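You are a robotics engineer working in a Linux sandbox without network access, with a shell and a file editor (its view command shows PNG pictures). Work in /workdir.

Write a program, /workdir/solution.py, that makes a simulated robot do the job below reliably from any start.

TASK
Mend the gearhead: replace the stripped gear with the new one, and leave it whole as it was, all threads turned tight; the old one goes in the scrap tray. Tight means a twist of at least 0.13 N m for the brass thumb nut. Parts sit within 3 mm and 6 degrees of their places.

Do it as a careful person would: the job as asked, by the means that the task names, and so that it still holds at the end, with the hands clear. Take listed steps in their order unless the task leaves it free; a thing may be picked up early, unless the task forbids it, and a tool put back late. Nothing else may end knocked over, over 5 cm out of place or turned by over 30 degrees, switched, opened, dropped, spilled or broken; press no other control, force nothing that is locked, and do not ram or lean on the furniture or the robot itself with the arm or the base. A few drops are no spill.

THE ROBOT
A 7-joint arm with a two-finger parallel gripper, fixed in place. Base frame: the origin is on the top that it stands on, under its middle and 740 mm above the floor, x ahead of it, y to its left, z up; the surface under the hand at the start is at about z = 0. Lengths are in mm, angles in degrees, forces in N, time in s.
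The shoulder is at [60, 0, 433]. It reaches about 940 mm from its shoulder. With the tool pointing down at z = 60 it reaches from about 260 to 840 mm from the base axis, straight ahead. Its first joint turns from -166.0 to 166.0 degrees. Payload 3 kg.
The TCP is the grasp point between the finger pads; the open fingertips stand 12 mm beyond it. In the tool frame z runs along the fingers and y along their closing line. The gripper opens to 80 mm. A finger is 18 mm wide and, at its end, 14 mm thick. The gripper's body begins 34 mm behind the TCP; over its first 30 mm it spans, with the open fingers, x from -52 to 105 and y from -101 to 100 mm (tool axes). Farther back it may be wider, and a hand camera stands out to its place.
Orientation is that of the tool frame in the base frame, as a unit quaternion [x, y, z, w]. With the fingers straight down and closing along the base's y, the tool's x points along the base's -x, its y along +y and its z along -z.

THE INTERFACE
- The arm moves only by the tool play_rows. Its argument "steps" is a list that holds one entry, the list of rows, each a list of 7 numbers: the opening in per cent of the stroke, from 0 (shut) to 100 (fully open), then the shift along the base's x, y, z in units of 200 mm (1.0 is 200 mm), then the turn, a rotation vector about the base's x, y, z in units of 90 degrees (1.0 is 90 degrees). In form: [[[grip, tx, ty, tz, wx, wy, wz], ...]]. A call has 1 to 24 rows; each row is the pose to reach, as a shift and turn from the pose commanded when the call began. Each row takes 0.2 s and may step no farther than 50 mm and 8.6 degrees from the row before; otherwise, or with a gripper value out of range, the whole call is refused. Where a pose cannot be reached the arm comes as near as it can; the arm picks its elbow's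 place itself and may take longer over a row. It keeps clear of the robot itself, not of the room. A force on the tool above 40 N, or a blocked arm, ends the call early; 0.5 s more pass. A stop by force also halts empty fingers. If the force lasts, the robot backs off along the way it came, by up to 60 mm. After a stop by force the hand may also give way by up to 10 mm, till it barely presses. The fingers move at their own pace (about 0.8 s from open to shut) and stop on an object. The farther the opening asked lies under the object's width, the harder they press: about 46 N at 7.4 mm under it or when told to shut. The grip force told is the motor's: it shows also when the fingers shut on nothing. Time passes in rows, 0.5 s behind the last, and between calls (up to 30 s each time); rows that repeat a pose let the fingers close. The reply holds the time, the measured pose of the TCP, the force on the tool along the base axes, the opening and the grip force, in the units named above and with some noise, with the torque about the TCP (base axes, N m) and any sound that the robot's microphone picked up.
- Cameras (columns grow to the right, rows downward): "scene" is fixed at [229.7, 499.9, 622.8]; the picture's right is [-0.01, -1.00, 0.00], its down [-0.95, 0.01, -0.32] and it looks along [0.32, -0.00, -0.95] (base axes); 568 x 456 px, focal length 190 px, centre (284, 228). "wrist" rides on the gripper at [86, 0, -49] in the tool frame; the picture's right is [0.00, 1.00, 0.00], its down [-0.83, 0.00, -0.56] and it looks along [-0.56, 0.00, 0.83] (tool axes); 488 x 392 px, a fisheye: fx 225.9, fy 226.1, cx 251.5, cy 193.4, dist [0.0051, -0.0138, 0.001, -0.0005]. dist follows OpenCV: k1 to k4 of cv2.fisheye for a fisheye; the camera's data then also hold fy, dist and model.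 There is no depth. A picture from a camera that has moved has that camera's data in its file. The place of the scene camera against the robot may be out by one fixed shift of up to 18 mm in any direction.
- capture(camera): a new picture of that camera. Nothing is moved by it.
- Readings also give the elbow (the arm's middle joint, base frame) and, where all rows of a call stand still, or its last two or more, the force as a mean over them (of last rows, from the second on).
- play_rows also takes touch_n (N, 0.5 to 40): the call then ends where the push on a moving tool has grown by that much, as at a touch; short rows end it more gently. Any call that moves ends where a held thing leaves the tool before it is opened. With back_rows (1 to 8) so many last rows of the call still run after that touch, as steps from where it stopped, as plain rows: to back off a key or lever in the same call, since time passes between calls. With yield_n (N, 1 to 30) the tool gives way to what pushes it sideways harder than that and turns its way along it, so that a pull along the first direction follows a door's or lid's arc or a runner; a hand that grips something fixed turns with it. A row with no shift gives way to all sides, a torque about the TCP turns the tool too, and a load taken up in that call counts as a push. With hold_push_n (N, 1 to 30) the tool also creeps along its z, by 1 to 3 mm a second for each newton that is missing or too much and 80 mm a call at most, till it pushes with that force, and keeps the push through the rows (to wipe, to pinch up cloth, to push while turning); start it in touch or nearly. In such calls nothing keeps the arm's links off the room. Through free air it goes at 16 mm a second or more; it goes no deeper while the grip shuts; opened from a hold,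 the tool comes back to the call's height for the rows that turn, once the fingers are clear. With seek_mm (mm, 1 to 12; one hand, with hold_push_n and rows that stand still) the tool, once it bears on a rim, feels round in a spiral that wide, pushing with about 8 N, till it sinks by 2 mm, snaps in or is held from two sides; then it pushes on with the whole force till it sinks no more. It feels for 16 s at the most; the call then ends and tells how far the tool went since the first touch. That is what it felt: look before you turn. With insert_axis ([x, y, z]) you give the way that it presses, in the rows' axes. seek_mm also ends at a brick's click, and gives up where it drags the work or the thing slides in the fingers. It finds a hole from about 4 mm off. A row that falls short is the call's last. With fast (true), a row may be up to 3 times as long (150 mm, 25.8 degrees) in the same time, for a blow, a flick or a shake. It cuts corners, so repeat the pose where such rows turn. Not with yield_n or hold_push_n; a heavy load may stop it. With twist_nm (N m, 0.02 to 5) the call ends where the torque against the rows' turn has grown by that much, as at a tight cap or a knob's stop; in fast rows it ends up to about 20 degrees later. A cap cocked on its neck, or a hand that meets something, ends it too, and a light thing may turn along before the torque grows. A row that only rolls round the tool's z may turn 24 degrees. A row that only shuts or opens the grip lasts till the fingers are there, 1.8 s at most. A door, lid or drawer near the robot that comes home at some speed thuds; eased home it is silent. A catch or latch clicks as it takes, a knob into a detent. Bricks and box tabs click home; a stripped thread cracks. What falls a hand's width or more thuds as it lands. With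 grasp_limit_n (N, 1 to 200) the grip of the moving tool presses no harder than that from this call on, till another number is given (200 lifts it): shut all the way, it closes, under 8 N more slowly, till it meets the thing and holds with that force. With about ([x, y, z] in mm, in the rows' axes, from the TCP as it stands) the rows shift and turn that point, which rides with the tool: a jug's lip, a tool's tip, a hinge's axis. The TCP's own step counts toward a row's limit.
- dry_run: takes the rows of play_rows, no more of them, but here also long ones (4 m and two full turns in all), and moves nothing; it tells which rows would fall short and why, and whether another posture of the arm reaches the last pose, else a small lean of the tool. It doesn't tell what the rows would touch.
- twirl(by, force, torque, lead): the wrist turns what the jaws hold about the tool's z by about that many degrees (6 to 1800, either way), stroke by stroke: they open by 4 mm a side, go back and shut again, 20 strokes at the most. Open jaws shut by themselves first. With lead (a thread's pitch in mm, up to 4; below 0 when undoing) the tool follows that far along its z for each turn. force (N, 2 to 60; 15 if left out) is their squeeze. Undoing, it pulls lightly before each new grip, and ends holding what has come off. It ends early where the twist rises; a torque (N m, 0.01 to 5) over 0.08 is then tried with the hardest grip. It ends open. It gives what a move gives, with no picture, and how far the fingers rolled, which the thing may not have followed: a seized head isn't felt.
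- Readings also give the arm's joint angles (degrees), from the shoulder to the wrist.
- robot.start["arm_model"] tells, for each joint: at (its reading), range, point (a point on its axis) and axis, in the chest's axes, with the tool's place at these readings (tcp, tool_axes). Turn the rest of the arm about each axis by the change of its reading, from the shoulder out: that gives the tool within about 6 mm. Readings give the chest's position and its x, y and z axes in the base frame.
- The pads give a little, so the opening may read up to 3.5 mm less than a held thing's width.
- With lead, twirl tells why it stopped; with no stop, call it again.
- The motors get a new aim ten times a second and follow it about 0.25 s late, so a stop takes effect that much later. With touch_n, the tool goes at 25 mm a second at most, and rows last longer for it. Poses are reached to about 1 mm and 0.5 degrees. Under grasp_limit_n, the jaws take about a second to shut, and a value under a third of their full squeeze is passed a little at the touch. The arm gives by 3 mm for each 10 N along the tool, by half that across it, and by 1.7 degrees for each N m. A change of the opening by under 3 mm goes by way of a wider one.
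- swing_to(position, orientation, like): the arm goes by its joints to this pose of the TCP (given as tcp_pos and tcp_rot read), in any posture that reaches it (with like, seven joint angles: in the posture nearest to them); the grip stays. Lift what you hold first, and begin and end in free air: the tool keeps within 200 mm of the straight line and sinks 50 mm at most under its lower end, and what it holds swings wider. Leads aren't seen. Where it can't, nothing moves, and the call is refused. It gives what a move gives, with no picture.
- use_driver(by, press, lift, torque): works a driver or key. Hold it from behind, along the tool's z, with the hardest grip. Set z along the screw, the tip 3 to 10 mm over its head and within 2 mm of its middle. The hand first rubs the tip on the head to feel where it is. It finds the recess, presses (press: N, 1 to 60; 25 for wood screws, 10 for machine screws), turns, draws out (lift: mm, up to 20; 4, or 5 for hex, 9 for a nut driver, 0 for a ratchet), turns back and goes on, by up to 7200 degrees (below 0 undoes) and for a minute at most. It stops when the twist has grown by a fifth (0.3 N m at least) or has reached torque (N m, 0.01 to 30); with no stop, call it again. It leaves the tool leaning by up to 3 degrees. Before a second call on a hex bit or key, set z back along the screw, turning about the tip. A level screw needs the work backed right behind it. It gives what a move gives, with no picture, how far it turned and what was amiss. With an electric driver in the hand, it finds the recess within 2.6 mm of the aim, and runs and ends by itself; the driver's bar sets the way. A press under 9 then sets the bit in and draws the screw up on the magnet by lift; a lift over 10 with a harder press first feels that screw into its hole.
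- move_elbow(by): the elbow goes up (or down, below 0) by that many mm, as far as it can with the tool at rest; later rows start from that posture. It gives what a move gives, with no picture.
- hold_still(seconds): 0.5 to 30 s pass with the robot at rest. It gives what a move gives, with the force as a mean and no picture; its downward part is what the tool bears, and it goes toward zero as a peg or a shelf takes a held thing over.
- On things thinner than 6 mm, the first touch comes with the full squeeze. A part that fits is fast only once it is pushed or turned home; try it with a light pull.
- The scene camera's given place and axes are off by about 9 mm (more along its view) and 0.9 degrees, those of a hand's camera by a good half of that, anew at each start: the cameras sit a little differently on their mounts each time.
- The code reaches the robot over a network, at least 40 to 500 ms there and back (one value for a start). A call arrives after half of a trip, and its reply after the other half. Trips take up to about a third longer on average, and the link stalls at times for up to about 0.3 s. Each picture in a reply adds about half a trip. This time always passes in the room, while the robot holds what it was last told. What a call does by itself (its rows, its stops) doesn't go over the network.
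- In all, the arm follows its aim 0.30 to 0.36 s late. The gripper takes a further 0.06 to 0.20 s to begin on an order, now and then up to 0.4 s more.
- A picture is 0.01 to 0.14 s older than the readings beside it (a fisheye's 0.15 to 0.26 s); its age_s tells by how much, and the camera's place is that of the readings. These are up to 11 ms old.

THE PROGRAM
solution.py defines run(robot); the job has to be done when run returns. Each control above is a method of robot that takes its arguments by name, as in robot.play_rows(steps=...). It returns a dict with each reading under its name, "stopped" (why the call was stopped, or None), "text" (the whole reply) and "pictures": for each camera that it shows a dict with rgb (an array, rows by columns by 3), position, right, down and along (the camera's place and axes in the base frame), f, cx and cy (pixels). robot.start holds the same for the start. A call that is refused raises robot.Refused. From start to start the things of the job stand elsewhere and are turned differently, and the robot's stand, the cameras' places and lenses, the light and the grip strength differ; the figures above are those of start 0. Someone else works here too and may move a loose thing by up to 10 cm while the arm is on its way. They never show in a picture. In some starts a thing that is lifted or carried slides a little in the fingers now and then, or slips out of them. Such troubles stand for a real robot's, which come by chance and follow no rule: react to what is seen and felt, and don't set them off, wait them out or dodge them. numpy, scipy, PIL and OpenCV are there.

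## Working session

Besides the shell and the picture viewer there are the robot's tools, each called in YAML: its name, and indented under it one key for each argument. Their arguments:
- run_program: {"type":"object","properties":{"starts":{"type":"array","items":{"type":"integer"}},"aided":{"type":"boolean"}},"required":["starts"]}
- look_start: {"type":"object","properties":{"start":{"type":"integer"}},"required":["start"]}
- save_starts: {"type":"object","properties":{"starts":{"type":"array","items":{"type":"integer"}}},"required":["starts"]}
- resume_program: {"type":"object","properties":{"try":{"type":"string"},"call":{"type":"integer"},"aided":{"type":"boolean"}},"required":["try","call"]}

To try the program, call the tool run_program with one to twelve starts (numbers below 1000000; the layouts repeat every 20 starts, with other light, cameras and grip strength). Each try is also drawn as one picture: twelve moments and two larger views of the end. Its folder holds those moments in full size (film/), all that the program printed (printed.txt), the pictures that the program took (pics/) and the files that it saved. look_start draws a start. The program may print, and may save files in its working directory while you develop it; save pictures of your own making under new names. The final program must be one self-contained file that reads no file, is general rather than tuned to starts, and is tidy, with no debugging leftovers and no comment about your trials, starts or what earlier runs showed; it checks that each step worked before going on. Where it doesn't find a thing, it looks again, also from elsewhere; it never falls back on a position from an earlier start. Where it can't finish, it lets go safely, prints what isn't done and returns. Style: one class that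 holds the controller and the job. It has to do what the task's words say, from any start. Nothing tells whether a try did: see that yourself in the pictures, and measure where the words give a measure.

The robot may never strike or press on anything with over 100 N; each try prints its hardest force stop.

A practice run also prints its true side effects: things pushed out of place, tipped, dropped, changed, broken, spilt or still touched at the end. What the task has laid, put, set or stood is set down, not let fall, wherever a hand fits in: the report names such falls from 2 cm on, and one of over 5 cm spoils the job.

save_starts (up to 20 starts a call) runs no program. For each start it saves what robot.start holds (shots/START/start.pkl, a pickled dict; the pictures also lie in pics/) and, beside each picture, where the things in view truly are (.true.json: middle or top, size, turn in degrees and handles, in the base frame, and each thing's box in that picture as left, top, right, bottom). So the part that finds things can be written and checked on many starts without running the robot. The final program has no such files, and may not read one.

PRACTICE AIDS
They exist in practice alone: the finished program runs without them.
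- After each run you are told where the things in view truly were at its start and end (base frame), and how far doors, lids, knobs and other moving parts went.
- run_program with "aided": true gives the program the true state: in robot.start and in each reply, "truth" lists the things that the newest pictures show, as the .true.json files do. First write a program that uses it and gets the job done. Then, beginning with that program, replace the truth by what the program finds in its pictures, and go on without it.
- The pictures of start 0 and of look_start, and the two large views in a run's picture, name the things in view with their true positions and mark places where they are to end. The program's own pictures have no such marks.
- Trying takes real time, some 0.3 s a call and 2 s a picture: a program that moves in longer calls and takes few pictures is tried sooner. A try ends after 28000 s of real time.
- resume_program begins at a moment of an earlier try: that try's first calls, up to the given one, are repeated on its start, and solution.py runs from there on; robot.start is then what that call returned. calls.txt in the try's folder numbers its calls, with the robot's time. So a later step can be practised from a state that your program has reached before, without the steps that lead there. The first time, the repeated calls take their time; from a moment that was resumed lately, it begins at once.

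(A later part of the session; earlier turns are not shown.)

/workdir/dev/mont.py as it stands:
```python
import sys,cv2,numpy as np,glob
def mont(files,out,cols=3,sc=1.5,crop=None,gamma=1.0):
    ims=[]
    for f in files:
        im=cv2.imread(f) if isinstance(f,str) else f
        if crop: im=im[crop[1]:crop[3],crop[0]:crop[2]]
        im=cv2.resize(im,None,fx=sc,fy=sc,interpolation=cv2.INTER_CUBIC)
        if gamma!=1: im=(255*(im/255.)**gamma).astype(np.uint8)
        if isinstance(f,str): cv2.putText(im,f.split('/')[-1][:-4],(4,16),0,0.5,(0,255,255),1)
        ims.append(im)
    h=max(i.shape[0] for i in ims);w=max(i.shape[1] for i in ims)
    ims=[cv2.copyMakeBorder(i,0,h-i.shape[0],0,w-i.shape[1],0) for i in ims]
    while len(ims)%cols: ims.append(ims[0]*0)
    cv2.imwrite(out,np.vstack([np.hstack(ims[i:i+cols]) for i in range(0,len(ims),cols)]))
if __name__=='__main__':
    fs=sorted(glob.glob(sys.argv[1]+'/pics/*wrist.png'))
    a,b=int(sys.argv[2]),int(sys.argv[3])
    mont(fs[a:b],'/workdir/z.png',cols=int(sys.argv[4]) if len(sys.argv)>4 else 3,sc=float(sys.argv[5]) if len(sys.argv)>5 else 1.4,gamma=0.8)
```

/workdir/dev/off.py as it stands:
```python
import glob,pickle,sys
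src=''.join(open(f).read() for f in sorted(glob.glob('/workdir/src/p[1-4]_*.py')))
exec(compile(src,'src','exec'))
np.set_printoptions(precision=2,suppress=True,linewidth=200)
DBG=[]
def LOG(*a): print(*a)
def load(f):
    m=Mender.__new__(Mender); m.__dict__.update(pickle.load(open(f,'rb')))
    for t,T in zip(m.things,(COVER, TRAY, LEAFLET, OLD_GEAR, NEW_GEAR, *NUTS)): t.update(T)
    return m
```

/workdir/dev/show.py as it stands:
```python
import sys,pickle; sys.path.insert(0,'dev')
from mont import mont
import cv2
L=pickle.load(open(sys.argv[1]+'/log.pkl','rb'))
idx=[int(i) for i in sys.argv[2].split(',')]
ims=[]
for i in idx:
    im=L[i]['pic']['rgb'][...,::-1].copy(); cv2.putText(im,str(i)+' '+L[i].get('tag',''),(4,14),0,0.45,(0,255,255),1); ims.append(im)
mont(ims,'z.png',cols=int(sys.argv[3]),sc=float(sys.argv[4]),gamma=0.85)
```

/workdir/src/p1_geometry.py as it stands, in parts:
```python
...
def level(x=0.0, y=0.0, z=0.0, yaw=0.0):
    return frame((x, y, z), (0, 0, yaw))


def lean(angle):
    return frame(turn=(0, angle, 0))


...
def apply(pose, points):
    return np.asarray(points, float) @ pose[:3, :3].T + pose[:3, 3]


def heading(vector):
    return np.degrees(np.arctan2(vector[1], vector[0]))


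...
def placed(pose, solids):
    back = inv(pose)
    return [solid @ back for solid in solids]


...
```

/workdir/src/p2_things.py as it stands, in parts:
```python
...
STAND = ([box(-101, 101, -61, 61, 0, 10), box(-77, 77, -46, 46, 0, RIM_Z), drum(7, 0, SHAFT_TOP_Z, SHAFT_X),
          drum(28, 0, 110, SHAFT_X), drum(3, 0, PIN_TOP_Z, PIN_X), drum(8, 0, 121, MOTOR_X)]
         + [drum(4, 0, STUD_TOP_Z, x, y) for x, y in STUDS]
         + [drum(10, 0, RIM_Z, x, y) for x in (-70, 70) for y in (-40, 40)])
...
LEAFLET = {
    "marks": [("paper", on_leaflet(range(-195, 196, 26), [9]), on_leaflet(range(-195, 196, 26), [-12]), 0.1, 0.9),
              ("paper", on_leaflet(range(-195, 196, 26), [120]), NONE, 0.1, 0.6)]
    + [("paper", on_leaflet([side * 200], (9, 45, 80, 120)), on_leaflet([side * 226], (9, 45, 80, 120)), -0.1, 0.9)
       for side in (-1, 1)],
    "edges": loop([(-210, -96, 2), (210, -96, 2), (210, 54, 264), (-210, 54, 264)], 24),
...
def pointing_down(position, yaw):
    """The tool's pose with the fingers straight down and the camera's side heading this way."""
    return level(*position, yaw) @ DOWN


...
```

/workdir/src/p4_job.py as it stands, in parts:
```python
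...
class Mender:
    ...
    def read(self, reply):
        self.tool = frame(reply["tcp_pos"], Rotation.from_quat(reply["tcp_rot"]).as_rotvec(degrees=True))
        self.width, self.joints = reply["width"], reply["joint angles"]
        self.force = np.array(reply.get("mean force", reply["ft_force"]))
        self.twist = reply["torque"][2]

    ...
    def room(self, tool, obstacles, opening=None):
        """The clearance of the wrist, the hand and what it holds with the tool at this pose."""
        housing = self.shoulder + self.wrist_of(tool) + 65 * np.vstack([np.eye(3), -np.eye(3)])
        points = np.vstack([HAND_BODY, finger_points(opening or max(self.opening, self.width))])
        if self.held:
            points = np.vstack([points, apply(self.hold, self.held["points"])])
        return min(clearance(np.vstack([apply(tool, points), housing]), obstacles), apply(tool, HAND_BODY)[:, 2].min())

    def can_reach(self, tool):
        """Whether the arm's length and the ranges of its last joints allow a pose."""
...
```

```bash
cd /workdir && awk '$1>=72 && $1<=94' runs/022_start21/trace.txt | cut -c1-260; cat runs/022_start21/calls.txt | sed -n 74,84p | cut -c1-250
```

```text
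72 play_ 3  t 228.3 [-14.8, 532.0, 58.1] yaw -149.9 [ 0.1 -0.1] F [-0.9, 0.0, -0.3] Tz 0.0 w 32.7 0.0 j [104, 42, -4, 124, 11, 15, 60]  
73 play_ 24  t 234.4 [246.3, 428.0, 240.4] yaw -15.7 [ 0.1 -0.1] F [-0.3, 0.4, -1.0] Tz 0.0 w 45.9 0.0 j [71, 6, -4, 144, 1, 30, -98]  
74 play_ 6  t 236.4 [270.5, 410.3, 190.1] yaw -0.0 [ 0.1 -0.1] F [0.49, 0.26, -0.46] Tz 0.04 w 45.9 0.1 j [70, 13, -6, 145, 4, 22, -120]  
75 pic 12 [('steel outpu', [270.0, 407.0, 134.0], 0), ('gearhead co', [270.0, 430.0, 130.0], 0), ('gearhead ca', [270.0, 430.0, 83.0], 0)]
76 play_ 2  t 237.8 [268.7, 406.3, 186.1] yaw -0.0 [ 0.1 -0.1] F [0.4, 0.9, 0.5] Tz 0.0 w 45.9 0.1 j [69, 13, -6, 146, 4, 21, -120]  
77 play_ 8 {'touch_n': 8} t 240.2 [268.4, 406.1, 153.0] yaw -0.3 [ 0. -0.] F [-0.6, -1.6, 5.5] Tz 0.03 w 46.1 1.0 j [68, 19, -4, 145, 5, 16, -120]  
78 play_ 2  t 241.3 [269.5, 406.7, 153.2] yaw 0.1 [-0. -0.] F [0.5, 0.4, -0.1] Tz -0.02 w 46.1 0.1 j [68, 19, -4, 144, 5, 17, -121]  
79 play_ 3 {'grasp_limit_n': 200} t 242.3 [269.5, 406.7, 153.4] yaw 0.1 [-0. -0.] F [-0.23, -0.61, 1.89] Tz -0.04 w 45.0 2.1 j [68, 19, -4, 144, 5, 17, -121] stopped in row 1: the force on the tool passed its limit at 40 N (the readings are from af 
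80 play_ 3  t 244.0 [269.6, 406.7, 153.4] yaw 0.1 [-0. -0.] F [-0.16, -0.18, 0.29] Tz -0.01 w 46.0 0.0 j [68, 19, -4, 144, 5, 17, -121]  
81 play_ 10 {'touch_n': 20} t 246.8 [268.2, 406.4, 197.6] yaw 0.1 [-0. -0.] F [-0.1, -0.6, -0.2] Tz 0.01 w 46.0 0.1 j [68, 12, -5, 146, 2, 23, -119]  
82 play_ 6  t 249.3 [215.4, 431.0, 288.2] yaw 0.1 [-0. -0.] F [-0.65, -0.16, 0.01] Tz -0.01 w 46.0 0.1 j [72, -2, -1, 145, 0, 37, -110]  
83 pic 13 [('steel outpu', [270.0, 407.0, 134.0], 0), ('gearhead co', [270.0, 430.0, 130.0], 0)]
84 play_ 5  t 252.7 [305.0, 428.5, 261.4] yaw 0.0 [-0.  0.] F [0.64, -0.17, -0.11] Tz 0.0 w 46.0 0.1 j [65, 7, -5, 138, 1, 35, -120]  
85 pic 14 [('steel outpu', [270.0, 407.0, 134.0], 0), ('gearhead co', [270.0, 430.0, 130.0], 0), ('gearhead ca', [270.0, 430.0, 83.0], 0)]
86 play_ 21  t 258.8 [271.6, 408.0, 193.5] yaw -164.6 [ 0.  -0.1] F [0.5, -0.5, 0.3] Tz -0.01 w 46.0 0.1 j [87, 14, -22, 145, 13, 23, 38]  
87 play_ 4  t 260.3 [268.8, 407.4, 187.0] yaw 179.9 [-0. -0.] F [-0.12, -0.2, 0.08] Tz -0.02 w 46.0 0.2 j [89, 15, -24, 145, 16, 22, 52]  
88 pic 15 [('steel outpu', [270.0, 407.0, 134.0], 0), ('gearhead co', [270.0, 430.0, 130.0], 0), ('gearhead ca', [270.0, 430.0, 83.0], 0)]
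89 play_ 9 {'touch_n': 8} t 263.1 [268.6, 405.9, 155.7] yaw 179.9 [-0. -0.] F [-0.4, 0.1, -0.9] Tz -0.04 w 46.0 0.0 j [86, 20, -19, 144, 21, 18, 48]  
90 play_ 2  t 264.3 [268.6, 407.3, 154.3] yaw -179.7 [ 0. -0.] F [-0.3, -0.1, 0.4] Tz 0.01 w 46.0 0.0 j [86, 20, -19, 144, 21, 18, 47]  
91 play_ 3 {'grasp_limit_n': 200} t 265.9 [268.6, 407.3, 154.2] yaw -179.5 [ 0.  -0.1] F [0.13, -0.29, 0.38] Tz 0.01 w 31.7 41.1 j [85, 20, -19, 144, 21, 18, 47]  
92 pic 16 [('steel outpu', [270.0, 407.0, 134.0], 0), ('new gear', [378.0, 393.0, 17.0], 0), ('gearhead co', [270.0, 431.0, 130.0], 0), ('gearhead ca', [270.0, 430.0, 83.0], 0)]
93 play_ 10 {'touch_n': 15} t 269.0 [268.2, 406.7, 200.3] yaw -179.7 [-0.1 -0. ] F [-0.1, -0.2, -2.2] Tz 0.04 w 31.7 40.5 j [90, 12, -25, 145, 12, 24, 54]  
94 play_ 4  t 270.5 [269.0, 406.7, 246.8] yaw -179.5 [-0.1 -0. ] F [0.2, -0.3, -2.2] Tz 0.0 w 31.7 41.2 j [91, 4, -27, 146, 4, 31, 60]  
74 236.4 s play_rows
75 236.5 s capture
76 237.8 s play_rows
77 240.2 s play_rows
78 241.3 s play_rows
79 242.3 s play_rows
80 244.0 s play_rows
81 246.8 s play_rows
82 249.3 s play_rows
83 249.4 s capture
84 252.7 s play_rows
```

```bash
cd /workdir && python3 dev/show.py runs/022_start21 12,26,27,3 2 1.4
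```

```text
(no output)
```

View /workdir/z.png

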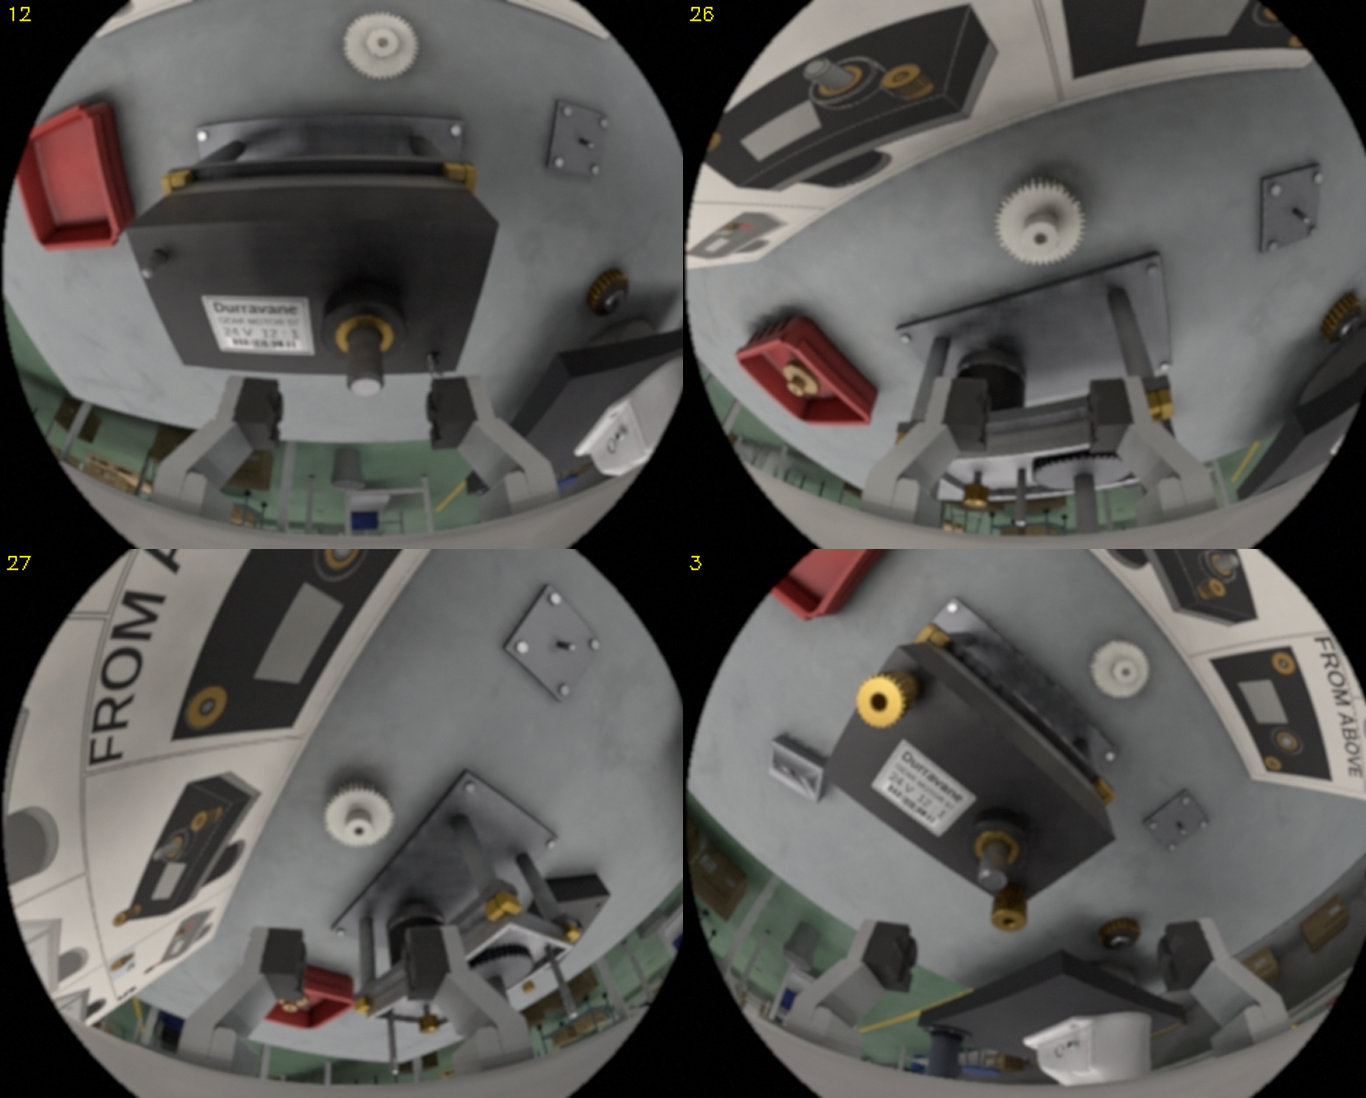

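```bash
cd /workdir && cat > dev/t21.py <<'E'
exec(open('dev/off.py').read())
m=load('runs/022_start21/state_128.pkl')
g=m.new_gear; g['pose']=level(378.5,392.2,0)
print(inv(m.head)@g['pose'][:,3], (inv(m.head)@m.leaflet['pose'])[:2,3], heading((inv(m.head)@m.leaflet['pose'])[:,0]))
leaf=placed(m.leaflet['pose'],LEAFLET['solids']); stand=placed(m.head,STAND)
res=[]
for z,w in ((28,18),(17,44.4)):
 for yaw in range(0,360,5):
  for ln in range(-50,55,5):
   for back in (2,6,9):
    gr=pointing_down(apply(g['pose'],(0,0,z)),yaw)@lean(ln)@level(z=-back)
    a,b=m.room(gr,leaf,w+14),m.room(gr,stand,w+14)
    res.append((min(a,b),round(a),round(b),z,yaw,ln,back,m.can_reach(gr)))
for r in sorted(res,reverse=True)[:25]: print(r)
print()
for r in [r for r in sorted(res,reverse=True) if r[-1]][:15]: print(r)
E
python3 dev/t21.py; for s in 23 27 29 32 46; do echo == $s; cat runs/022_start$s/printed.txt | tail -12; done
```

```text
[ 37.74 109.11   0.     1.  ] [ 17.18 258.14] -0.37944608908249444
(np.float64(3.2013307394237245), 3, 9, 28, 170, 30, 9, np.True_)
(np.float64(3.1935632865302637), 3, 6, 28, 170, 30, 6, np.True_)
(np.float64(3.1456730252302236), 3, 9, 28, 190, 30, 9, np.True_)
(np.float64(3.1353511949566837), 3, 6, 28, 190, 30, 6, np.True_)
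(np.float64(3.0734580359293204), 8, 3, 28, 175, 25, 9, np.True_)
(np.float64(3.0734580359293204), 7, 3, 28, 170, 25, 9, np.True_)
(np.float64(3.073458035929292), 9, 3, 28, 180, 25, 9, np.True_)
(np.float64(3.073458035929292), 8, 3, 28, 185, 25, 9, np.True_)
(np.float64(3.073458035929292), 7, 3, 28, 195, 25, 9, np.True_)
(np.float64(3.073458035929292), 7, 3, 28, 190, 25, 9, np.True_)
(np.float64(3.073458035929292), 7, 3, 28, 165, 25, 9, np.True_)
(np.float64(3.0734580359292636), 4, 3, 28, 160, 25, 9, np.True_)
(np.float64(3.0323269239712545), 3, 3, 28, 200, 25, 9, np.True_)
(np.float64(2.977396332621595), 3, 9, 28, 165, 30, 9, np.True_)
(np.float64(2.945671438239856), 3, 6, 28, 165, 30, 6, np.True_)
(np.float64(2.843992852156873), 3, 6, 28, 185, 30, 6, np.True_)
(np.float64(2.8388529614773574), 3, 9, 28, 185, 30, 9, np.True_)
(np.float64(2.836447425789686), 3, 9, 28, 195, 30, 9, np.True_)
(np.float64(2.8009152843454217), 3, 6, 28, 195, 30, 6, np.True_)
(np.float64(2.6853315506523927), 3, 6, 28, 175, 30, 6, np.True_)
(np.float64(2.678909592629509), 3, 9, 28, 175, 30, 9, np.True_)
(np.float64(2.575632010475374), 3, 3, 28, 175, 30, 2, np.True_)
(np.float64(2.575632010475374), 3, 3, 28, 170, 30, 2, np.True_)
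(np.float64(2.57563201047536), 3, 3, 28, 195, 30, 2, np.True_)
(np.float64(2.57563201047536), 3, 3, 28, 190, 30, 2, np.True_)

(np.float64(3.2013307394237245), 3, 9, 28, 170, 30, 9, np.True_)
(np.float64(3.1935632865302637), 3, 6, 28, 170, 30, 6, np.True_)
(np.float64(3.1456730252302236), 3, 9, 28, 190, 30, 9, np.True_)
(np.float64(3.1353511949566837), 3, 6, 28, 190, 30, 6, np.True_)
(np.float64(3.0734580359293204), 8, 3, 28, 175, 25, 9, np.True_)
(np.float64(3.0734580359293204), 7, 3, 28, 170, 25, 9, np.True_)
(np.float64(3.073458035929292), 9, 3, 28, 180, 25, 9, np.True_)
(np.float64(3.073458035929292), 8, 3, 28, 185, 25, 9, np.True_)
(np.float64(3.073458035929292), 7, 3, 28, 195, 25, 9, np.True_)
(np.float64(3.073458035929292), 7, 3, 28, 190, 25, 9, np.True_)
(np.float64(3.073458035929292), 7, 3, 28, 165, 25, 9, np.True_)
(np.float64(3.0734580359292636), 4, 3, 28, 160, 25, 9, np.True_)
(np.float64(3.0323269239712545), 3, 3, 28, 200, 25, 9, np.True_)
(np.float64(2.977396332621595), 3, 9, 28, 165, 30, 9, np.True_)
(np.float64(2.945671438239856), 3, 6, 28, 165, 30, 6, np.True_)
== 23
    ~~~~~~~~~~~~^^^^^
  File "solution.py", line 1159, in pick_up
    self.stand_up(part)
    ~~~~~~~~~~~~~^^^^^^
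  File "solution.py", line 1210, in stand_up
    choices = list(self.leaning_grasps(part)) if "drums" in part else []
              ~~~~^^^^^^^^^^^^^^^^^^^^^^^^^^^
  File "solution.py", line 1183, in leaning_grasps
    pose, (first, widest, last) = part["pose"], part["drums"]
          ^^^^^^^^^^^^^^^^^^^^^
ValueError: not enough values to unpack (expected 3, got 2)
sim 617 s, real 1233 s, cpu 73
== 27
The gearhead is mended.
sim 663 s, real 1368 s, cpu 69
== 29
The gearhead is mended.
sim 674 s, real 1419 s, cpu 71
== 32
Trying to fit the new gear: the new gear has slid in the fingers.
The gearhead is mended.
sim 658 s, real 1325 s, cpu 66
== 46
    ~~~~~~~~~~~~^^^^^
  File "solution.py", line 1159, in pick_up
    self.stand_up(part)
    ~~~~~~~~~~~~~^^^^^^
  File "solution.py", line 1210, in stand_up
    choices = list(self.leaning_grasps(part)) if "drums" in part else []
              ~~~~^^^^^^^^^^^^^^^^^^^^^^^^^^^
  File "solution.py", line 1183, in leaning_grasps
    pose, (first, widest, last) = part["pose"], part["drums"]
          ^^^^^^^^^^^^^^^^^^^^^
ValueError: not enough values to unpack (expected 3, got 2)
sim 489 s, real 951 s, cpu 61
```

```bash
cd /workdir && ls runs/022_start32; grep -n "limit" runs/022_start32/trace.txt | grep passed | cut -c1-240; echo; awk -F'[][ ]' '$2>=100' runs/022_start32/log.txt | cut -c1-170 | head -60
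```

```text
calls.txt
film
film.png
log.pkl
log.txt
pics
printed.txt
solution.py
state_0.pkl
state_105.pkl
state_12.pkl
state_125.pkl
state_147.pkl
state_183.pkl
state_226.pkl
state_38.pkl
state_63.pkl
state_80.pkl
trace.txt
262:253 play_ 22 {'twist_nm': 0.1} t 623.0 [242.0, 423.9, 165.3] yaw -68.9 [-0.2 -0.4] F [0.4, -0.7, 0.6] Tz -0.04 w 27.6 0.0 j [84, 18, -15, 144, 12, 19, -53] stopped in row 19: the force on the tool passed its limit at 40 N (the readings 
263:   newkeys {'stopped in row 19': 'the force on the tool passed its limit at 40 N (the readings are from after the stop); the commanded pose is now the measured one', 'stops so far': '1, the hardest at 40 N'}

[101 297s p20] tray [310.04 730.86]
[105 302s p22]   results [(0.71, 0)]
[105 302s p22] locate stripped gear 0.707 [298.54 709.25   4.  ] 0.000 TRUE [299.0, 709.0, 21.0] 0 -91.000
[105 302s p22] STEP fit the new gear
[109 312s p24]   results [(0.73, 0)]
[109 312s p24] locate new gear 0.726 [395.87 355.36   0.  ] 0.000 TRUE [396.0, 356.0, 17.0] 0 -122.000
[111 317s p25] sighting new gear 0.559 [395.12 356.11   0.  ] [-0.75  0.75  0.  ]
[116 326s p26]   TRUE in hand new gear [-0.1 -0.1 18.2] 1
[118 331s p27] slide new gear [-1.48  0.    0.83] [0.   8.25 0.  ]
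[118 331s p27] TROUBLE the new gear has slid in the fingers
[121 338s p28] park [-44.96 525.19   0.  ] 0 112
[123 342s p28] set_down -0.149
[125 344s p28] STEP fit the new gear
[129 349s p30]   results [(0.79, 0)]
[129 349s p30] locate new gear 0.793 [-45.5  525.92   0.  ] 0.000 TRUE [-45.0, 526.0, 17.0] 0 -12.000
[131 352s p31] sighting new gear 0.710 [-45.25 525.8    0.  ] [ 0.25 -0.12  0.  ]
[135 359s p32]   TRUE in hand new gear [ 0.7  0.4 18. ] 1
[137 362s p33] slide new gear [-0.49  0.   -0.17] [0.   5.63 0.  ]
[141 372s p33] seat -0.099 [-2.9 -0.2  1.4]
[147 381s p35]   at home 0.672 [-0.75  1.   -0.25]
[147 381s p35]   results [(0.68, 0), (0.71, 0)]
[147 381s p35] locate new gear 0.712 [271.17 494.44  98.  ] 0.000 TRUE [270.0, 495.0, 115.0] 0 -43.000
[147 381s p35] STEP put the cover back
[151 391s p37] locate cover 0.859 [ 90.52 451.66   0.12] 0.540 TRUE [91.0, 452.0, 24.0] 0 -120.000
[153 395s p38] sighting cover 0.880 [ 90.41 452.12   0.12] [-0.12  0.46  0.  ]
[159 405s p39]   TRUE in hand cover [  2.  -23.5  24.8] 0
[161 408s p40] slide cover [ 0.34  0.19 -0.53] [-0.15 -0.16 -0.1 ]
[168 419s p40] seat 15.595 [-0.4  0.8  0.6]
[170 422s p40] twist 1.500 15.695 [-0.06  0.13  0.  ]
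[171 423s p40] seat 15.792 [0.7 0.8 0.5]
[173 425s p40] twist -3 14.006 [-0.12  0.17  0.  ]
[174 427s p40]   TRUE in hand cover [  2.4 -23.5  24.8] 2
[174 427s p40] seat 10.908 [-0.5  0.6  0.1]
[176 429s p40] twist 4.500 7.835 [ 0.21  0.28 -0.  ]
[177 431s p40]   TRUE in hand cover [  1.  -23.2  24.7] 0
[177 431s p40] seat 0.831 [0.3 1.2 1.2]
[183 440s p42] locate cover 0.896 [269.7  480.45 106.  ] 0.000 TRUE [270.0, 480.0, 130.0] 0 -91.000
[183 440s p42] STEP tighten the first thumb nut
[188 448s p44]   results [(0.84, 0)]
[188 448s p44] locate thumb nut 0.839 [179.72 629.61   0.  ] 0.000 TRUE [180.0, 629.0, 12.0] 0 33.000
[191 455s p45] sighting thumb nut 0.871 [179.47 629.61   0.  ] [-0.25  0.    0.  ]
[195 461s p46]   TRUE in hand thumb nut [ 0.7 -0.3 12.5] 0
[197 465s p47] slide thumb nut [1.   0.   0.25] [ 0.   -1.12  0.  ]
[201 471s p47] seat -1.095 [ 1.   0.7 -0.3]
[213 527s p47] snug 9 0.100 -95.327
[220 536s p47] tighten True [0.09, 0.21, 0.24, 0.33]
[226 543s p49]   at home 0.661 [0.5  0.13 0.38]
[226 543s p49]   results [(0.65, 0), (0.7, 0)]
[226 543s p49] locate thumb nut 0.701 [297.42 535.97 141.  ] 0.000 TRUE [297.0, 536.0, 153.0] 0 71.000
[226 543s p49] STEP tighten the second thumb nut
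[230 551s p51]   results [(0.8, 0)]
[230 551s p51] locate thumb nut 0.801 [ -1.23 600.72   0.  ] 0.000 TRUE [-1.0, 600.0, 12.0] 0 -14.000
[232 554s p52] sighting thumb nut 0.859 [ -1.11 600.59   0.  ] [ 0.12 -0.12  0.  ]
[237 561s p53]   TRUE in hand thumb nut [ 0.  -0.2 12.5] 0
[239 565s p54] slide thumb nut [ 0.38  0.   -0.  ] [-0.   -0.75 -0.  ]
[243 571s p54] seat -0.998 [-0.4 -0.8  0.6]
[253 623s p54] snug 8 -0.040 -44.119
[262 634s p54] tighten False [0.0, 0.02, 0.0, 0.01, 0.02, -0.01]
[266 641s p54] snug 9 -0.110 -111.712
[271 647s p54] tighten True [0.18, 0.22, 0.34]
```

```bash
cd /workdir && tail -32 runs/022_start46/log.txt | cut -c1-170; grep -h " park " runs/022*/log.txt | awk '{print $(NF-1)"/"$NF}' | tr '\n' ' '; echo; grep -h "at home" runs/022*/log.txt | cut -d']' -f2- | tr '\n' ';'
```

```text
[113 338s p24] stand_up (np.float64(-97.5), array([-19.83,   2.61,   0.  ])) 44.400 -20 3.416
[115 343s p25] sighting new gear 0.723 [396.38 306.2    5.9 ] [-0.62  0.    0.  ]
[120 352s p26]   TRUE in hand new gear [-1.7  0.   2.2] 42
[121 358s p26]   TRUE in hand new gear [-1.6 -0.   3.1] 1
[122 360s p26]   TRUE in hand new gear [-0.6 -0.   5.1] 5
[123 360s p27] park [ 34.47 570.01   0.  ] 0 120
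[125 365s p27] set_down 3.126
[131 373s p29]   results [(0.83, 0)]
[131 373s p29] locate new gear 0.831 [ 33.21 569.51   0.  ] 0.000 TRUE [34.0, 569.0, 17.0] 0 -120.000
[133 376s p30] sighting new gear 0.735 [ 33.34 569.26   0.  ] [ 0.12 -0.25  0.  ]
[137 384s p31]   TRUE in hand new gear [-0.9  0.1 18.5] 0
[139 388s p32] slide new gear [ 0.27  0.   -0.49] [ 0.   -2.62  0.  ]
[143 398s p32] seat -0.301 [0.4 0.7 0.8]
[149 408s p34]   at home 0.689 [-0.87 -0.    0.25]
[149 408s p34]   results [(0.7, 0), (0.73, 0)]
[149 408s p34] locate new gear 0.729 [319.23 494.13  98.  ] 0.000 TRUE [319.0, 494.0, 115.0] 0 -65.000
[149 408s p34] STEP put the cover back
[150 412s p34] untwist 38.700 10.700 11.000 0.436
[154 420s p36] locate cover 0.895 [138.91 451.39  -0.27] 0.383 TRUE [140.0, 451.0, 24.0] 0 -120.000
[156 424s p37] sighting cover 0.837 [138.47 451.58  -0.27] [-0.44  0.19  0.  ]
[161 434s p38]   TRUE in hand cover [  1.4 -23.7  24.8] 0
[163 437s p39] slide cover [ 0.22 -0.44  0.17] [-0.06 -0.04  0.21]
[170 451s p39] seat 0.932 [0.1 0.1 0.3]
[176 460s p41] locate cover 0.915 [319.45 479.74 106.  ] 0.000 TRUE [320.0, 480.0, 130.0] 0 -90.000
[176 460s p41] STEP tighten the first thumb nut
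[181 471s p43]   results [(0.81, 0)]
[181 471s p43] locate thumb nut 0.808 [288.44 315.88   0.  ] 0.000 TRUE [289.0, 316.0, 12.0] 0 -19.000
[183 474s p44] sighting thumb nut 0.869 [288.31 316.     0.  ] [-0.12  0.12  0.  ]
[186 481s p44] TROUBLE the fingers did not close on the thumb nut
[187 484s p44] STEP tighten the first thumb nut
[191 489s p46]   results [(0.72, 90)]
[191 489s p46] locate thumb nut 0.715 [208.54 312.91   9.8 ] 90.000 TRUE [221.0, 309.0, 10.0] 90 68.000
0/96 0/96 0/86 0/96 0/85 0/96 0/96 0/85 0/96 0/96 0/83 0/96 0/96 0/89 0/112 0/96 0/96 0/89 0/120 
   at home 0.533 [-0.5 -1.   0.5];   at home 0.143 [-9.26  4.98  6.5 ];   at home 0.531 [-1.12 -0.25  0.25];   at home 0.525 [-0.5  -0.    1.25];   at home 0.629 [0.75 0.25 0.25];   at home 0.573 [-0.75  0.25 -0.38];   at home 0.502 [-0.25  0.25  1.38];   at home 0.578 [0.   0.   0.62];   at home 0.688 [0.86 0.64 0.62];   at home 0.580 [-1.37  0.75  0.62];   at home 0.539 [-1.    0.13  0.12];   at home 0.653 [-0.25  0.12  0.75];   at home 0.643 [0.99 1.01 1.88];   at home 0.567 [-0.5  -0.   -0.25];   at home 0.672 [-0.75  1.   -0.25];   at home 0.661 [0.5  0.13 0.38];   at home 0.664 [0.49 1.01 0.88];   at home 0.591 [-0.62 -0.25 -0.5 ];   at home 0.689 [-0.87 -0.    0.25];
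```

```bash
cd /workdir && awk '$1>=181 && $1<=191' runs/022_start46/trace.txt | cut -c1-250; echo; awk '$1>=243 && $1<=256' runs/022_start32/trace.txt | cut -c1-170;  python3 dev/show.py runs/022_start46 43,44,45,46 2 1.2
```

```text
181 pic 43 [('steel outpu', [320.0, 456.0, 134.0], 0), ('brass thumb', [289.0, 316.0, 12.0], 0)]
182 play_ 5  t 474.4 [288.3, 315.2, 57.2] yaw -79.9 [-0.1  0.4] F [0.0, 0.52, 0.04] Tz 0.03 w 33.5 0.0 j [61, 34, 2, 147, 40, -1, -78]  
183 pic 44 [('steel outpu', [320.0, 456.0, 134.0], 0), ('gearhead co', [320.0, 480.0, 130.0], 0), ('brass thumb', [289.0, 316.0, 12.0], 0), ('gearhead ca', [320.0, 480.0, 83.0], 0)]
184 play_ 9 {'touch_n': 8} t 477.6 [288.4, 316.2, 24.6] yaw -79.9 [-0.1 -0.2] F [-0.3, -0.3, -0.9] Tz 0.03 w 33.5 0.1 j [56, 40, 6, 144, 40, -6, -79]  
185 play_ 3 {'grasp_limit_n': 200} t 479.4 [288.4, 316.1, 24.5] yaw -79.9 [-0.1 -0.2] F [0.04, -0.08, 0.23] Tz 0.0 w 0.0 33.6 j [56, 40, 5, 144, 40, -6, -79]  
186 play_ 3  t 481.3 [288.4, 316.1, 24.5] yaw -79.9 [-0.1 -0.2] F [0.0, -0.06, -0.08] Tz 0.04 w 34.1 0.0 j [56, 40, 5, 144, 40, -6, -79]  
187 play_ 10 {'touch_n': 20} t 484.2 [288.8, 316.5, 69.6] yaw -79.9 [-0.1 -0.1] F [0.1, 1.1, -0.3] Tz 0.0 w 34.1 0.1 j [63, 31, -1, 149, 39, 0, -76]  
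188 play_ 4  t 486.5 [286.1, 326.1, 113.4] yaw -79.9 [-0.1 -0.1] F [-0.03, -0.47, 0.1] Tz -0.01 w 34.1 0.0 j [75, 23, -12, 151, 36, 8, -72]  
189 pic 45 [('steel outpu', [320.0, 456.0, 134.0], 0), ('new gear', [319.0, 494.0, 115.0], 0), ('gearhead co', [320.0, 480.0, 130.0], 0), ('brass thumb', [221.0, 309.0, 10.0], 90), ('gearhead ca', [320.0, 480.0, 83.0], 0)]
190 play_ 5  t 489.4 [219.2, 270.9, 88.6] yaw -100.4 [-0.  -0.2] F [-0.93, -0.21, 0.52] Tz -0.03 w 34.1 0.1 j [56, 26, 16, 159, 57, -8, -67]  
191 pic 46 [('brass thumb', [221.0, 309.0, 10.0], 90)]

243 play_ 7 {'touch_n': 3} t 570.9 [242.4, 423.8, 171.8] yaw 55.4 [0.1 0.1] F [-0.1, -0.7, -0.2] Tz 0.0 w 18.8 47.1 j [58, 16, 8, 144, -6, 20, -164] stopped in row 7: the
244 play_ 3  t 572.4 [241.9, 424.9, 171.6] yaw 55.4 [0.1 0.1] F [0.06, 0.05, 0.03] Tz 0.01 w 27.2 0.1 j [58, 16, 8, 144, -6, 20, -164]  
245 play_ 22 {'twist_nm': 0.1} t 577.9 [241.8, 424.5, 171.1] yaw 55.7 [-0.   0.3] F [-0.2, 0.5, -0.3] Tz 0.0 w 27.1 0.1 j [58, 17, 8, 144, -6, 20, -164]  
246 play_ 22 {'twist_nm': 0.1} t 583.5 [242.3, 424.6, 170.7] yaw 55.9 [ 0.3 -0.1] F [0.6, -0.6, 0.7] Tz -0.04 w 26.6 0.0 j [56, 17, 10, 144, -8, 19, -163]  
247 play_ 22 {'twist_nm': 0.1} t 589.2 [241.7, 424.6, 170.1] yaw 55.8 [-0.1  0.1] F [-0.3, -0.6, 0.5] Tz 0.01 w 26.9 0.1 j [56, 17, 9, 144, -8, 20, -164]  
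248 play_ 22 {'twist_nm': 0.1} t 594.9 [241.8, 424.2, 169.6] yaw 55.9 [0.3 0.2] F [0.7, 0.3, -0.3] Tz -0.02 w 27.0 0.1 j [57, 17, 8, 144, -7, 19, -164]  
249 play_ 22 {'twist_nm': 0.1} t 600.7 [241.7, 424.5, 168.6] yaw 55.9 [ 0.2 -0.1] F [0.4, 1.0, 1.1] Tz 0.01 w 27.1 0.0 j [56, 17, 10, 144, -8, 19, -163]  
250 play_ 22 {'twist_nm': 0.1} t 606.2 [241.7, 424.6, 167.5] yaw 55.7 [-0.1  0.1] F [-0.8, 0.0, -0.1] Tz -0.01 w 27.2 0.0 j [56, 17, 9, 144, -8, 19, -163]  
251 play_ 22 {'twist_nm': 0.1} t 612.1 [241.6, 424.6, 167.3] yaw 55.8 [0.4 0.2] F [-0.1, -0.6, -0.4] Tz 0.02 w 27.1 0.1 j [56, 17, 9, 144, -7, 19, -164]  
252 play_ 22 {'twist_nm': 0.1} t 617.7 [241.5, 424.7, 166.1] yaw 55.9 [-0.1  0.2] F [0.1, 0.0, -0.4] Tz -0.01 w 26.7 0.1 j [56, 18, 9, 144, -8, 19, -164]  
253 play_ 22 {'twist_nm': 0.1} t 623.0 [242.0, 423.9, 165.3] yaw -68.9 [-0.2 -0.4] F [0.4, -0.7, 0.6] Tz -0.04 w 27.6 0.0 j [84, 18, -15, 144, 12, 19, -53] stopped in row
254 play_ 3  t 624.3 [242.0, 424.1, 165.4] yaw -69.1 [-0.2 -0.4] F [-0.26, -0.96, 0.15] Tz -0.03 w 27.6 0.0 j [84, 18, -15, 144, 12, 19, -53]  
255 play_ 1  t 625.3 [241.5, 425.2, 166.1] yaw -62.9 [-0.  -0.5] F [-1.0, -0.1, 1.5] Tz 0.01 w 27.6 0.0 j [82, 18, -13, 144, 11, 19, -58]  
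256 play_ 3 {'grasp_limit_n': 200} t 626.9 [242.5, 424.7, 166.3] yaw -63.1 [ 0.  -0.4] F [0.89, 1.87, 0.75] Tz 0.01 w 18.5 47.2 j [82, 18, -13, 144, 11, 19, -58]  
```

View /workdir/z.png

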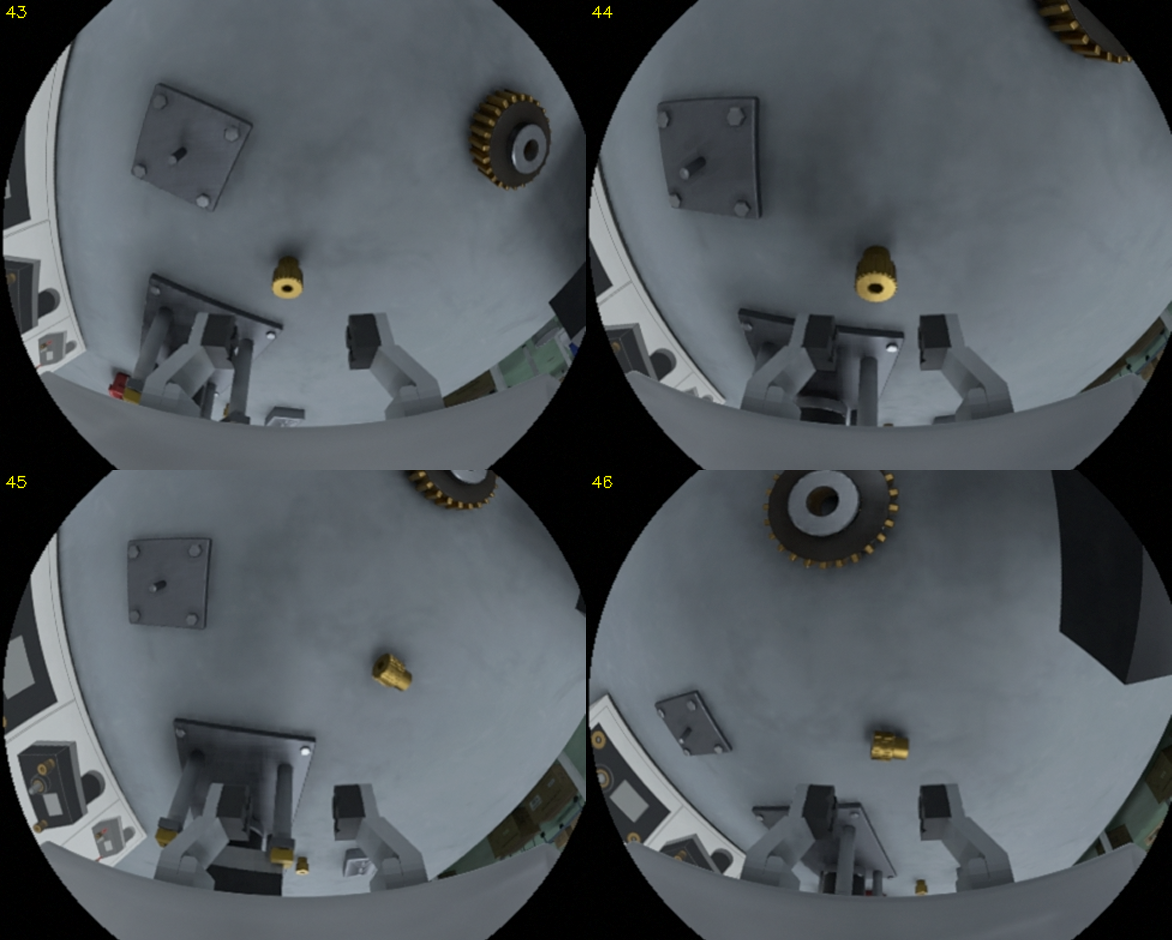

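```bash
cd /workdir && cut -c1-150 runs/022_start23/log.txt | grep -v "results\|sighting\| park \|set_down" | sed -n 1,90p
```

```text
[0 0s p-1] STEP find the gearhead
[6 15s p2] calibrate 0.883 [ 4.14  3.53 -1.77 -0.71  0.18  0.41]
[7 23s p2] untwist -34.600 -6.600 -14.700 0.332
[13 34s p5] STEP take off the first thumb nut
[14 50s p5] untwist -42.600 -14.600 -12.700 0.412
[34 127s p7]   TRUE in hand thumb nut [-0.8  0.1 15.5] 0
[43 146s p8] STEP take off the second thumb nut
[63 230s p10]   TRUE in hand thumb nut [-1.3 -0.3 14.1] 0
[64 231s p10]   TRUE in hand thumb nut [-38.8 -32.  189.7] 111
[64 231s p10] TROUBLE the thumb nut has left the fingers
[66 236s p10] STEP take off the second thumb nut
[67 238s p10] untwist -30.400 -2.400 -1.700 0.424
[71 242s p12]   at home 0.143 [-9.26  4.98  6.5 ]
[71 242s p12] locate thumb nut 0.472 [496.21 210.98 150.8 ] 90.000 TRUE [520.0, 130.0, 10.0] 90 47.000
[74 253s p13] locate thumb nut 0.599 [528.96 122.8    9.8 ] 90.000 TRUE [520.0, 130.0, 10.0] 90 47.000
[74 253s p13] STEP take off the cover
[81 270s p15]   TRUE in hand cover [ 0.9 23.4 24.4] 0
[89 285s p16] STEP put the stripped gear in the scrap tray
[93 294s p18]   at home 0.531 [-1.12 -0.25  0.25]
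[93 294s p18] locate stripped gear 0.571 [456.07 220.85  98.  ] 0.000 TRUE [456.0, 220.0, 115.0] 0 0.000
[100 313s p19]   TRUE in hand stripped gear [ 0.1 -0.  17.8] 0
[103 318s p20] tray [219.53 261.07]
[104 321s p20] untwist 40.100 12.100 16.800 0.200
[112 335s p22] tray [219.53 264.4 ]
[116 341s p24] locate stripped gear 0.856 [220.13 261.28   4.  ] 0.000 TRUE [220.0, 261.0, 21.0] 0 0.000
[116 341s p24] STEP fit the new gear
[121 353s p26] locate new gear 0.859 [689.04 122.89   0.  ] 0.000 TRUE [689.0, 122.0, 17.0] 0 161.000
[129 367s p28]   TRUE in hand new gear [ 0.7 -0.3 17.8] 1
[131 373s p29] slide new gear [-0.49  0.    1.26] [-0.    0.75  0.  ]
[135 379s p29] seat 35.000 [-0.2 -0.6 -0.6]
[136 387s p29] seek -0.388 [-1.8  -0.89 -0.4 ]
[137 388s p29] seat -0.388 [1.1 0.1 1.3]
[143 399s p31]   at home 0.525 [-0.5  -0.    1.25]
[143 399s p31] locate new gear 0.565 [456.07 221.1   98.  ] 0.000 TRUE [456.0, 220.0, 115.0] 0 -102.000
[143 399s p31] STEP put the cover back
[147 408s p33] locate cover 0.933 [483.95  -1.85   0.17] 0.404 TRUE [484.0, -3.0, 24.0] 0 -30.000
[155 422s p35]   TRUE in hand cover [-0.  24.  24.9] 0
[156 424s p35]   TRUE in hand cover [ 33.3  10.9 217.7] 0
[156 424s p35] TROUBLE the cover has left the fingers
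[158 429s p35] STEP put the cover back
[162 434s p37] locate cover 0.940 [484.7   -1.05  -0.07] 0.128 TRUE [484.0, -2.0, 24.0] 0 -30.000
[170 447s p39]   TRUE in hand cover [ 0.2 22.8 61.5] 0
[170 447s p39] TROUBLE the cover has left the fingers
[172 452s p39] STEP put the cover back
[176 457s p41] locate cover 0.917 [485.76  -1.6    0.11] 0.379 TRUE [485.0, -3.0, 24.0] 0 -32.000
[184 470s p43]   TRUE in hand cover [ 1.4 23.3 24.6] 0
[186 474s p44] slide cover [ 0.02 -0.71 -0.17] [-0.07  0.14  0.05]
[193 488s p44] seat 0.565 [ 1.1  0.2 -0.8]
[199 497s p46] locate cover 0.921 [470.17 221.52 106.  ] 0.000 TRUE [470.0, 221.0, 130.0] 0 0.000
[199 497s p46] STEP tighten the first thumb nut
[204 508s p48] locate thumb nut 0.822 [635.41 191.87   0.  ] 0.000 TRUE [635.0, 191.0, 12.0] 0 162.000
[212 522s p50]   TRUE in hand thumb nut [-1.8 -0.  12.1] 0
[214 526s p51] slide thumb nut [-0.12  0.    0.  ] [0. 3. 0.]
[218 533s p51] seat 2.999 [ 1.6  0.  -0.3]
[219 540s p51] seek -0.499 [ 0.31 -1.54 -0.5 ]
[220 541s p51] seat -0.499 [-0.1 -0.4 -0.6]
[233 600s p51] snug 9 0.010 -45.795
[240 609s p51] tighten True [0.13, 0.15, 0.28, 0.25]
[246 617s p53]   at home 0.629 [0.75 0.25 0.25]
[246 617s p53] locate thumb nut 0.669 [414.57 248.31 141.  ] 0.000 TRUE [414.0, 248.0, 153.0] 0 172.000
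[246 617s p53] STEP tighten the second thumb nut
```

```bash
cd /workdir && cat build.sh; ls dev; cat > solution.py <<'E'
def run(robot):
    def show(o,tag):
        print(tag,o.get('time_s'),o.get('tcp_pos'),o.get('width'),[(t['centre'],t['tilt']) for t in o.get('truth',[]) if 'thumb' in t['name']])
    show(robot.start,'start')
    show(robot.capture(camera='wrist'),'cap')
    for w in (28,24,21,12,0):
        o=robot.play_rows(steps=[[[w/0.8,0,0,0,0,0,0]]*3],grasp_limit_n=200); show(o,w)
    show(robot.capture(camera='wrist'),'cap')
E
```

```text
#!/bin/sh
cd /workdir; cat src/p1_*.py src/p2_*.py src/p3_*.py src/p4_*.py dev/shim.py $1 > solution.py; python3 -m py_compile solution.py
base.py
cal.pkl
cam.py
e1.py
e2.py
e3.py
e4.py
e5.py
e6.py
e7.py
e8.py
ed.py
h1.py
h2.py
h3.py
h4.py
jt.py
lib.py
m1.py
m2.py
mont.py
mount0.npy
mount0b.npy
off.py
shim.py
show.py
stats.py
t1.py
t10.py
t11.py
t12.py
t13.py
t14.py
t15.py
t16.py
t17.py
t18.py
t19.py
t2.py
t20.py
t21.py
t3.py
t4.py
t5.py
t6.py
t7.py
t8.py
t9.py
```

resume_program:
  try: "runs/022_start46"
  call: 184
  aided: true

```text
start 46: the program ran to its end; ended at 480 s after 7 calls; force stops 0; side effects: rw nut0 is still touched; picture: runs/023_start46/film.png
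truly, at the start (base frame, mm): steel output gear middle [320.0, 457.0, 134.0], turned -90.0 degrees; new gear middle [399.0, 318.0, 18.0], turned -73.0 degrees; gearhead cover middle [320.0, 480.0, 130.0], turned -90.0 degrees; brass thumb nut middle [347.0, 536.0, 153.0], turned -90.0 degrees; brass thumb nut middle [293.0, 424.0, 153.0], turned -90.0 degrees; scrap tray top [360.0, 730.0, 4.0], turned -90.0 degrees; mounting block middle [140.0, 620.0, 10.0], turned -77.0 degrees; gearhead case middle [320.0, 480.0, 83.0], turned -90.0 degrees
truly, at the end (base frame, mm): steel output gear middle [319.0, 456.0, 134.0], turned -90.0 degrees; gearhead cover middle [319.0, 479.0, 130.0], turned -90.0 degrees; brass thumb nut middle [288.0, 316.0, 12.0], turned -24.0 degrees; brass thumb nut middle [229.0, 630.0, 12.0], turned -74.0 degrees; stripped gear middle [362.0, 709.0, 21.0], turned 15.0 degrees; scrap tray top [360.0, 730.0, 4.0], turned -90.0 degrees; dirty worm wheel middle [220.0, 160.0, 14.0], turned -77.0 degrees; gearhead case middle [320.0, 480.0, 83.0], turned -90.0 degrees; leaflet middle [576.0, 426.0, 133.0], turned -88.0 degrees; mounting block middle [140.0, 620.0, 10.0], turned -77.0 degrees; scrap tray middle [360.0, 730.0, 20.0], turned -90.0 degrees
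start 470.9 [288.2, 316.8, 25.2] 33.7 [([289.0, 316.0, 12.0], 0), ([229.0, 630.0, 12.0], 0)]
cap None None None [([289.0, 316.0, 12.0], 0), ([229.0, 630.0, 12.0], 0)]
28 472.9 [288.0, 316.5, 25.0] 27.5 [([289.0, 316.0, 12.0], 0), ([229.0, 630.0, 12.0], 0)]
24 474.4 [288.0, 316.6, 25.0] 23.8 [([289.0, 316.0, 12.0], 0), ([229.0, 630.0, 12.0], 0)]
21 475.9 [288.1, 316.6, 25.0] 20.8 [([289.0, 316.0, 12.0], 0), ([229.0, 630.0, 12.0], 0)]
12 477.6 [288.0, 316.6, 25.0] 19.1 [([288.0, 316.0, 12.0], 2), ([229.0, 630.0, 12.0], 0)]
0 479.1 [288.0, 316.6, 25.0] 19.1 [([288.0, 316.0, 12.0], 2), ([229.0, 630.0, 12.0], 0)]
cap None None None [([288.0, 316.0, 12.0], 2), ([229.0, 630.0, 12.0], 0)]
```

```bash
cd /workdir && cat > solution.py <<'E'
def run(robot):
    def show(o,tag):
        print(tag,o.get('time_s'),o.get('tcp_pos'),o.get('width'),[(t['centre'],t['tilt']) for t in o.get('truth',[]) if 'thumb' in t['name']][0])
    for k in range(8):
        d=(0,1.5,-3,4,-5,2.5,2,-4)[k]/200
        o=robot.play_rows(steps=[[[34/0.8,d,0,0,0,0,0]]*3])
        o=robot.play_rows(steps=[[[0,0,0,0,0,0,0]]*3],grasp_limit_n=200); show(o,k)
        if o['width']<5: break
        o=robot.play_rows(steps=[[[34/0.8,0,0,0,0,0,0]]*3])
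E
```

```text
(no output)
```

resume_program:
  try: "runs/022_start46"
  call: 184
  aided: true

```text
start 46: the program ran to its end; ended at 512 s after 24 calls; force stops 0; side effects: none; picture: runs/024_start46/film.png
truly, at the start (base frame, mm): steel output gear middle [320.0, 457.0, 134.0], turned -90.0 degrees; new gear middle [399.0, 318.0, 18.0], turned -73.0 degrees; gearhead cover middle [320.0, 480.0, 130.0], turned -90.0 degrees; brass thumb nut middle [347.0, 536.0, 153.0], turned -90.0 degrees; brass thumb nut middle [293.0, 424.0, 153.0], turned -90.0 degrees; scrap tray top [360.0, 730.0, 4.0], turned -90.0 degrees; mounting block middle [140.0, 620.0, 10.0], turned -77.0 degrees; gearhead case middle [320.0, 480.0, 83.0], turned -90.0 degrees
truly, at the end (base frame, mm): steel output gear middle [319.0, 456.0, 134.0], turned -90.0 degrees; gearhead cover middle [319.0, 479.0, 130.0], turned -90.0 degrees; brass thumb nut middle [286.0, 316.0, 12.0], turned -25.0 degrees; brass thumb nut middle [229.0, 630.0, 12.0], turned -74.0 degrees; stripped gear middle [362.0, 709.0, 21.0], turned 15.0 degrees; scrap tray top [360.0, 730.0, 4.0], turned -90.0 degrees; dirty worm wheel middle [220.0, 160.0, 14.0], turned -77.0 degrees; gearhead case middle [320.0, 480.0, 83.0], turned -90.0 degrees; leaflet middle [576.0, 426.0, 133.0], turned -88.0 degrees; mounting block middle [140.0, 620.0, 10.0], turned -77.0 degrees; scrap tray middle [360.0, 730.0, 20.0], turned -90.0 degrees
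0 474.2 [288.0, 316.6, 25.3] 18.9 ([288.0, 316.0, 12.0], 1)
1 479.3 [289.9, 316.5, 25.0] 19.1 ([290.0, 316.0, 12.0], 0)
2 484.6 [286.8, 316.8, 25.2] 18.8 ([287.0, 316.0, 12.0], 1)
3 489.7 [290.8, 316.0, 24.9] 19.1 ([291.0, 316.0, 12.0], 2)
4 494.5 [286.1, 316.8, 25.1] 18.7 ([286.0, 316.0, 12.0], 1)
5 499.4 [288.4, 316.1, 25.1] 19.0 ([288.0, 316.0, 12.0], 0)
6 504.5 [290.3, 315.8, 25.0] 19.0 ([290.0, 316.0, 12.0], 2)
7 509.8 [286.1, 315.8, 25.1] 19.0 ([286.0, 316.0, 12.0], 1)
```

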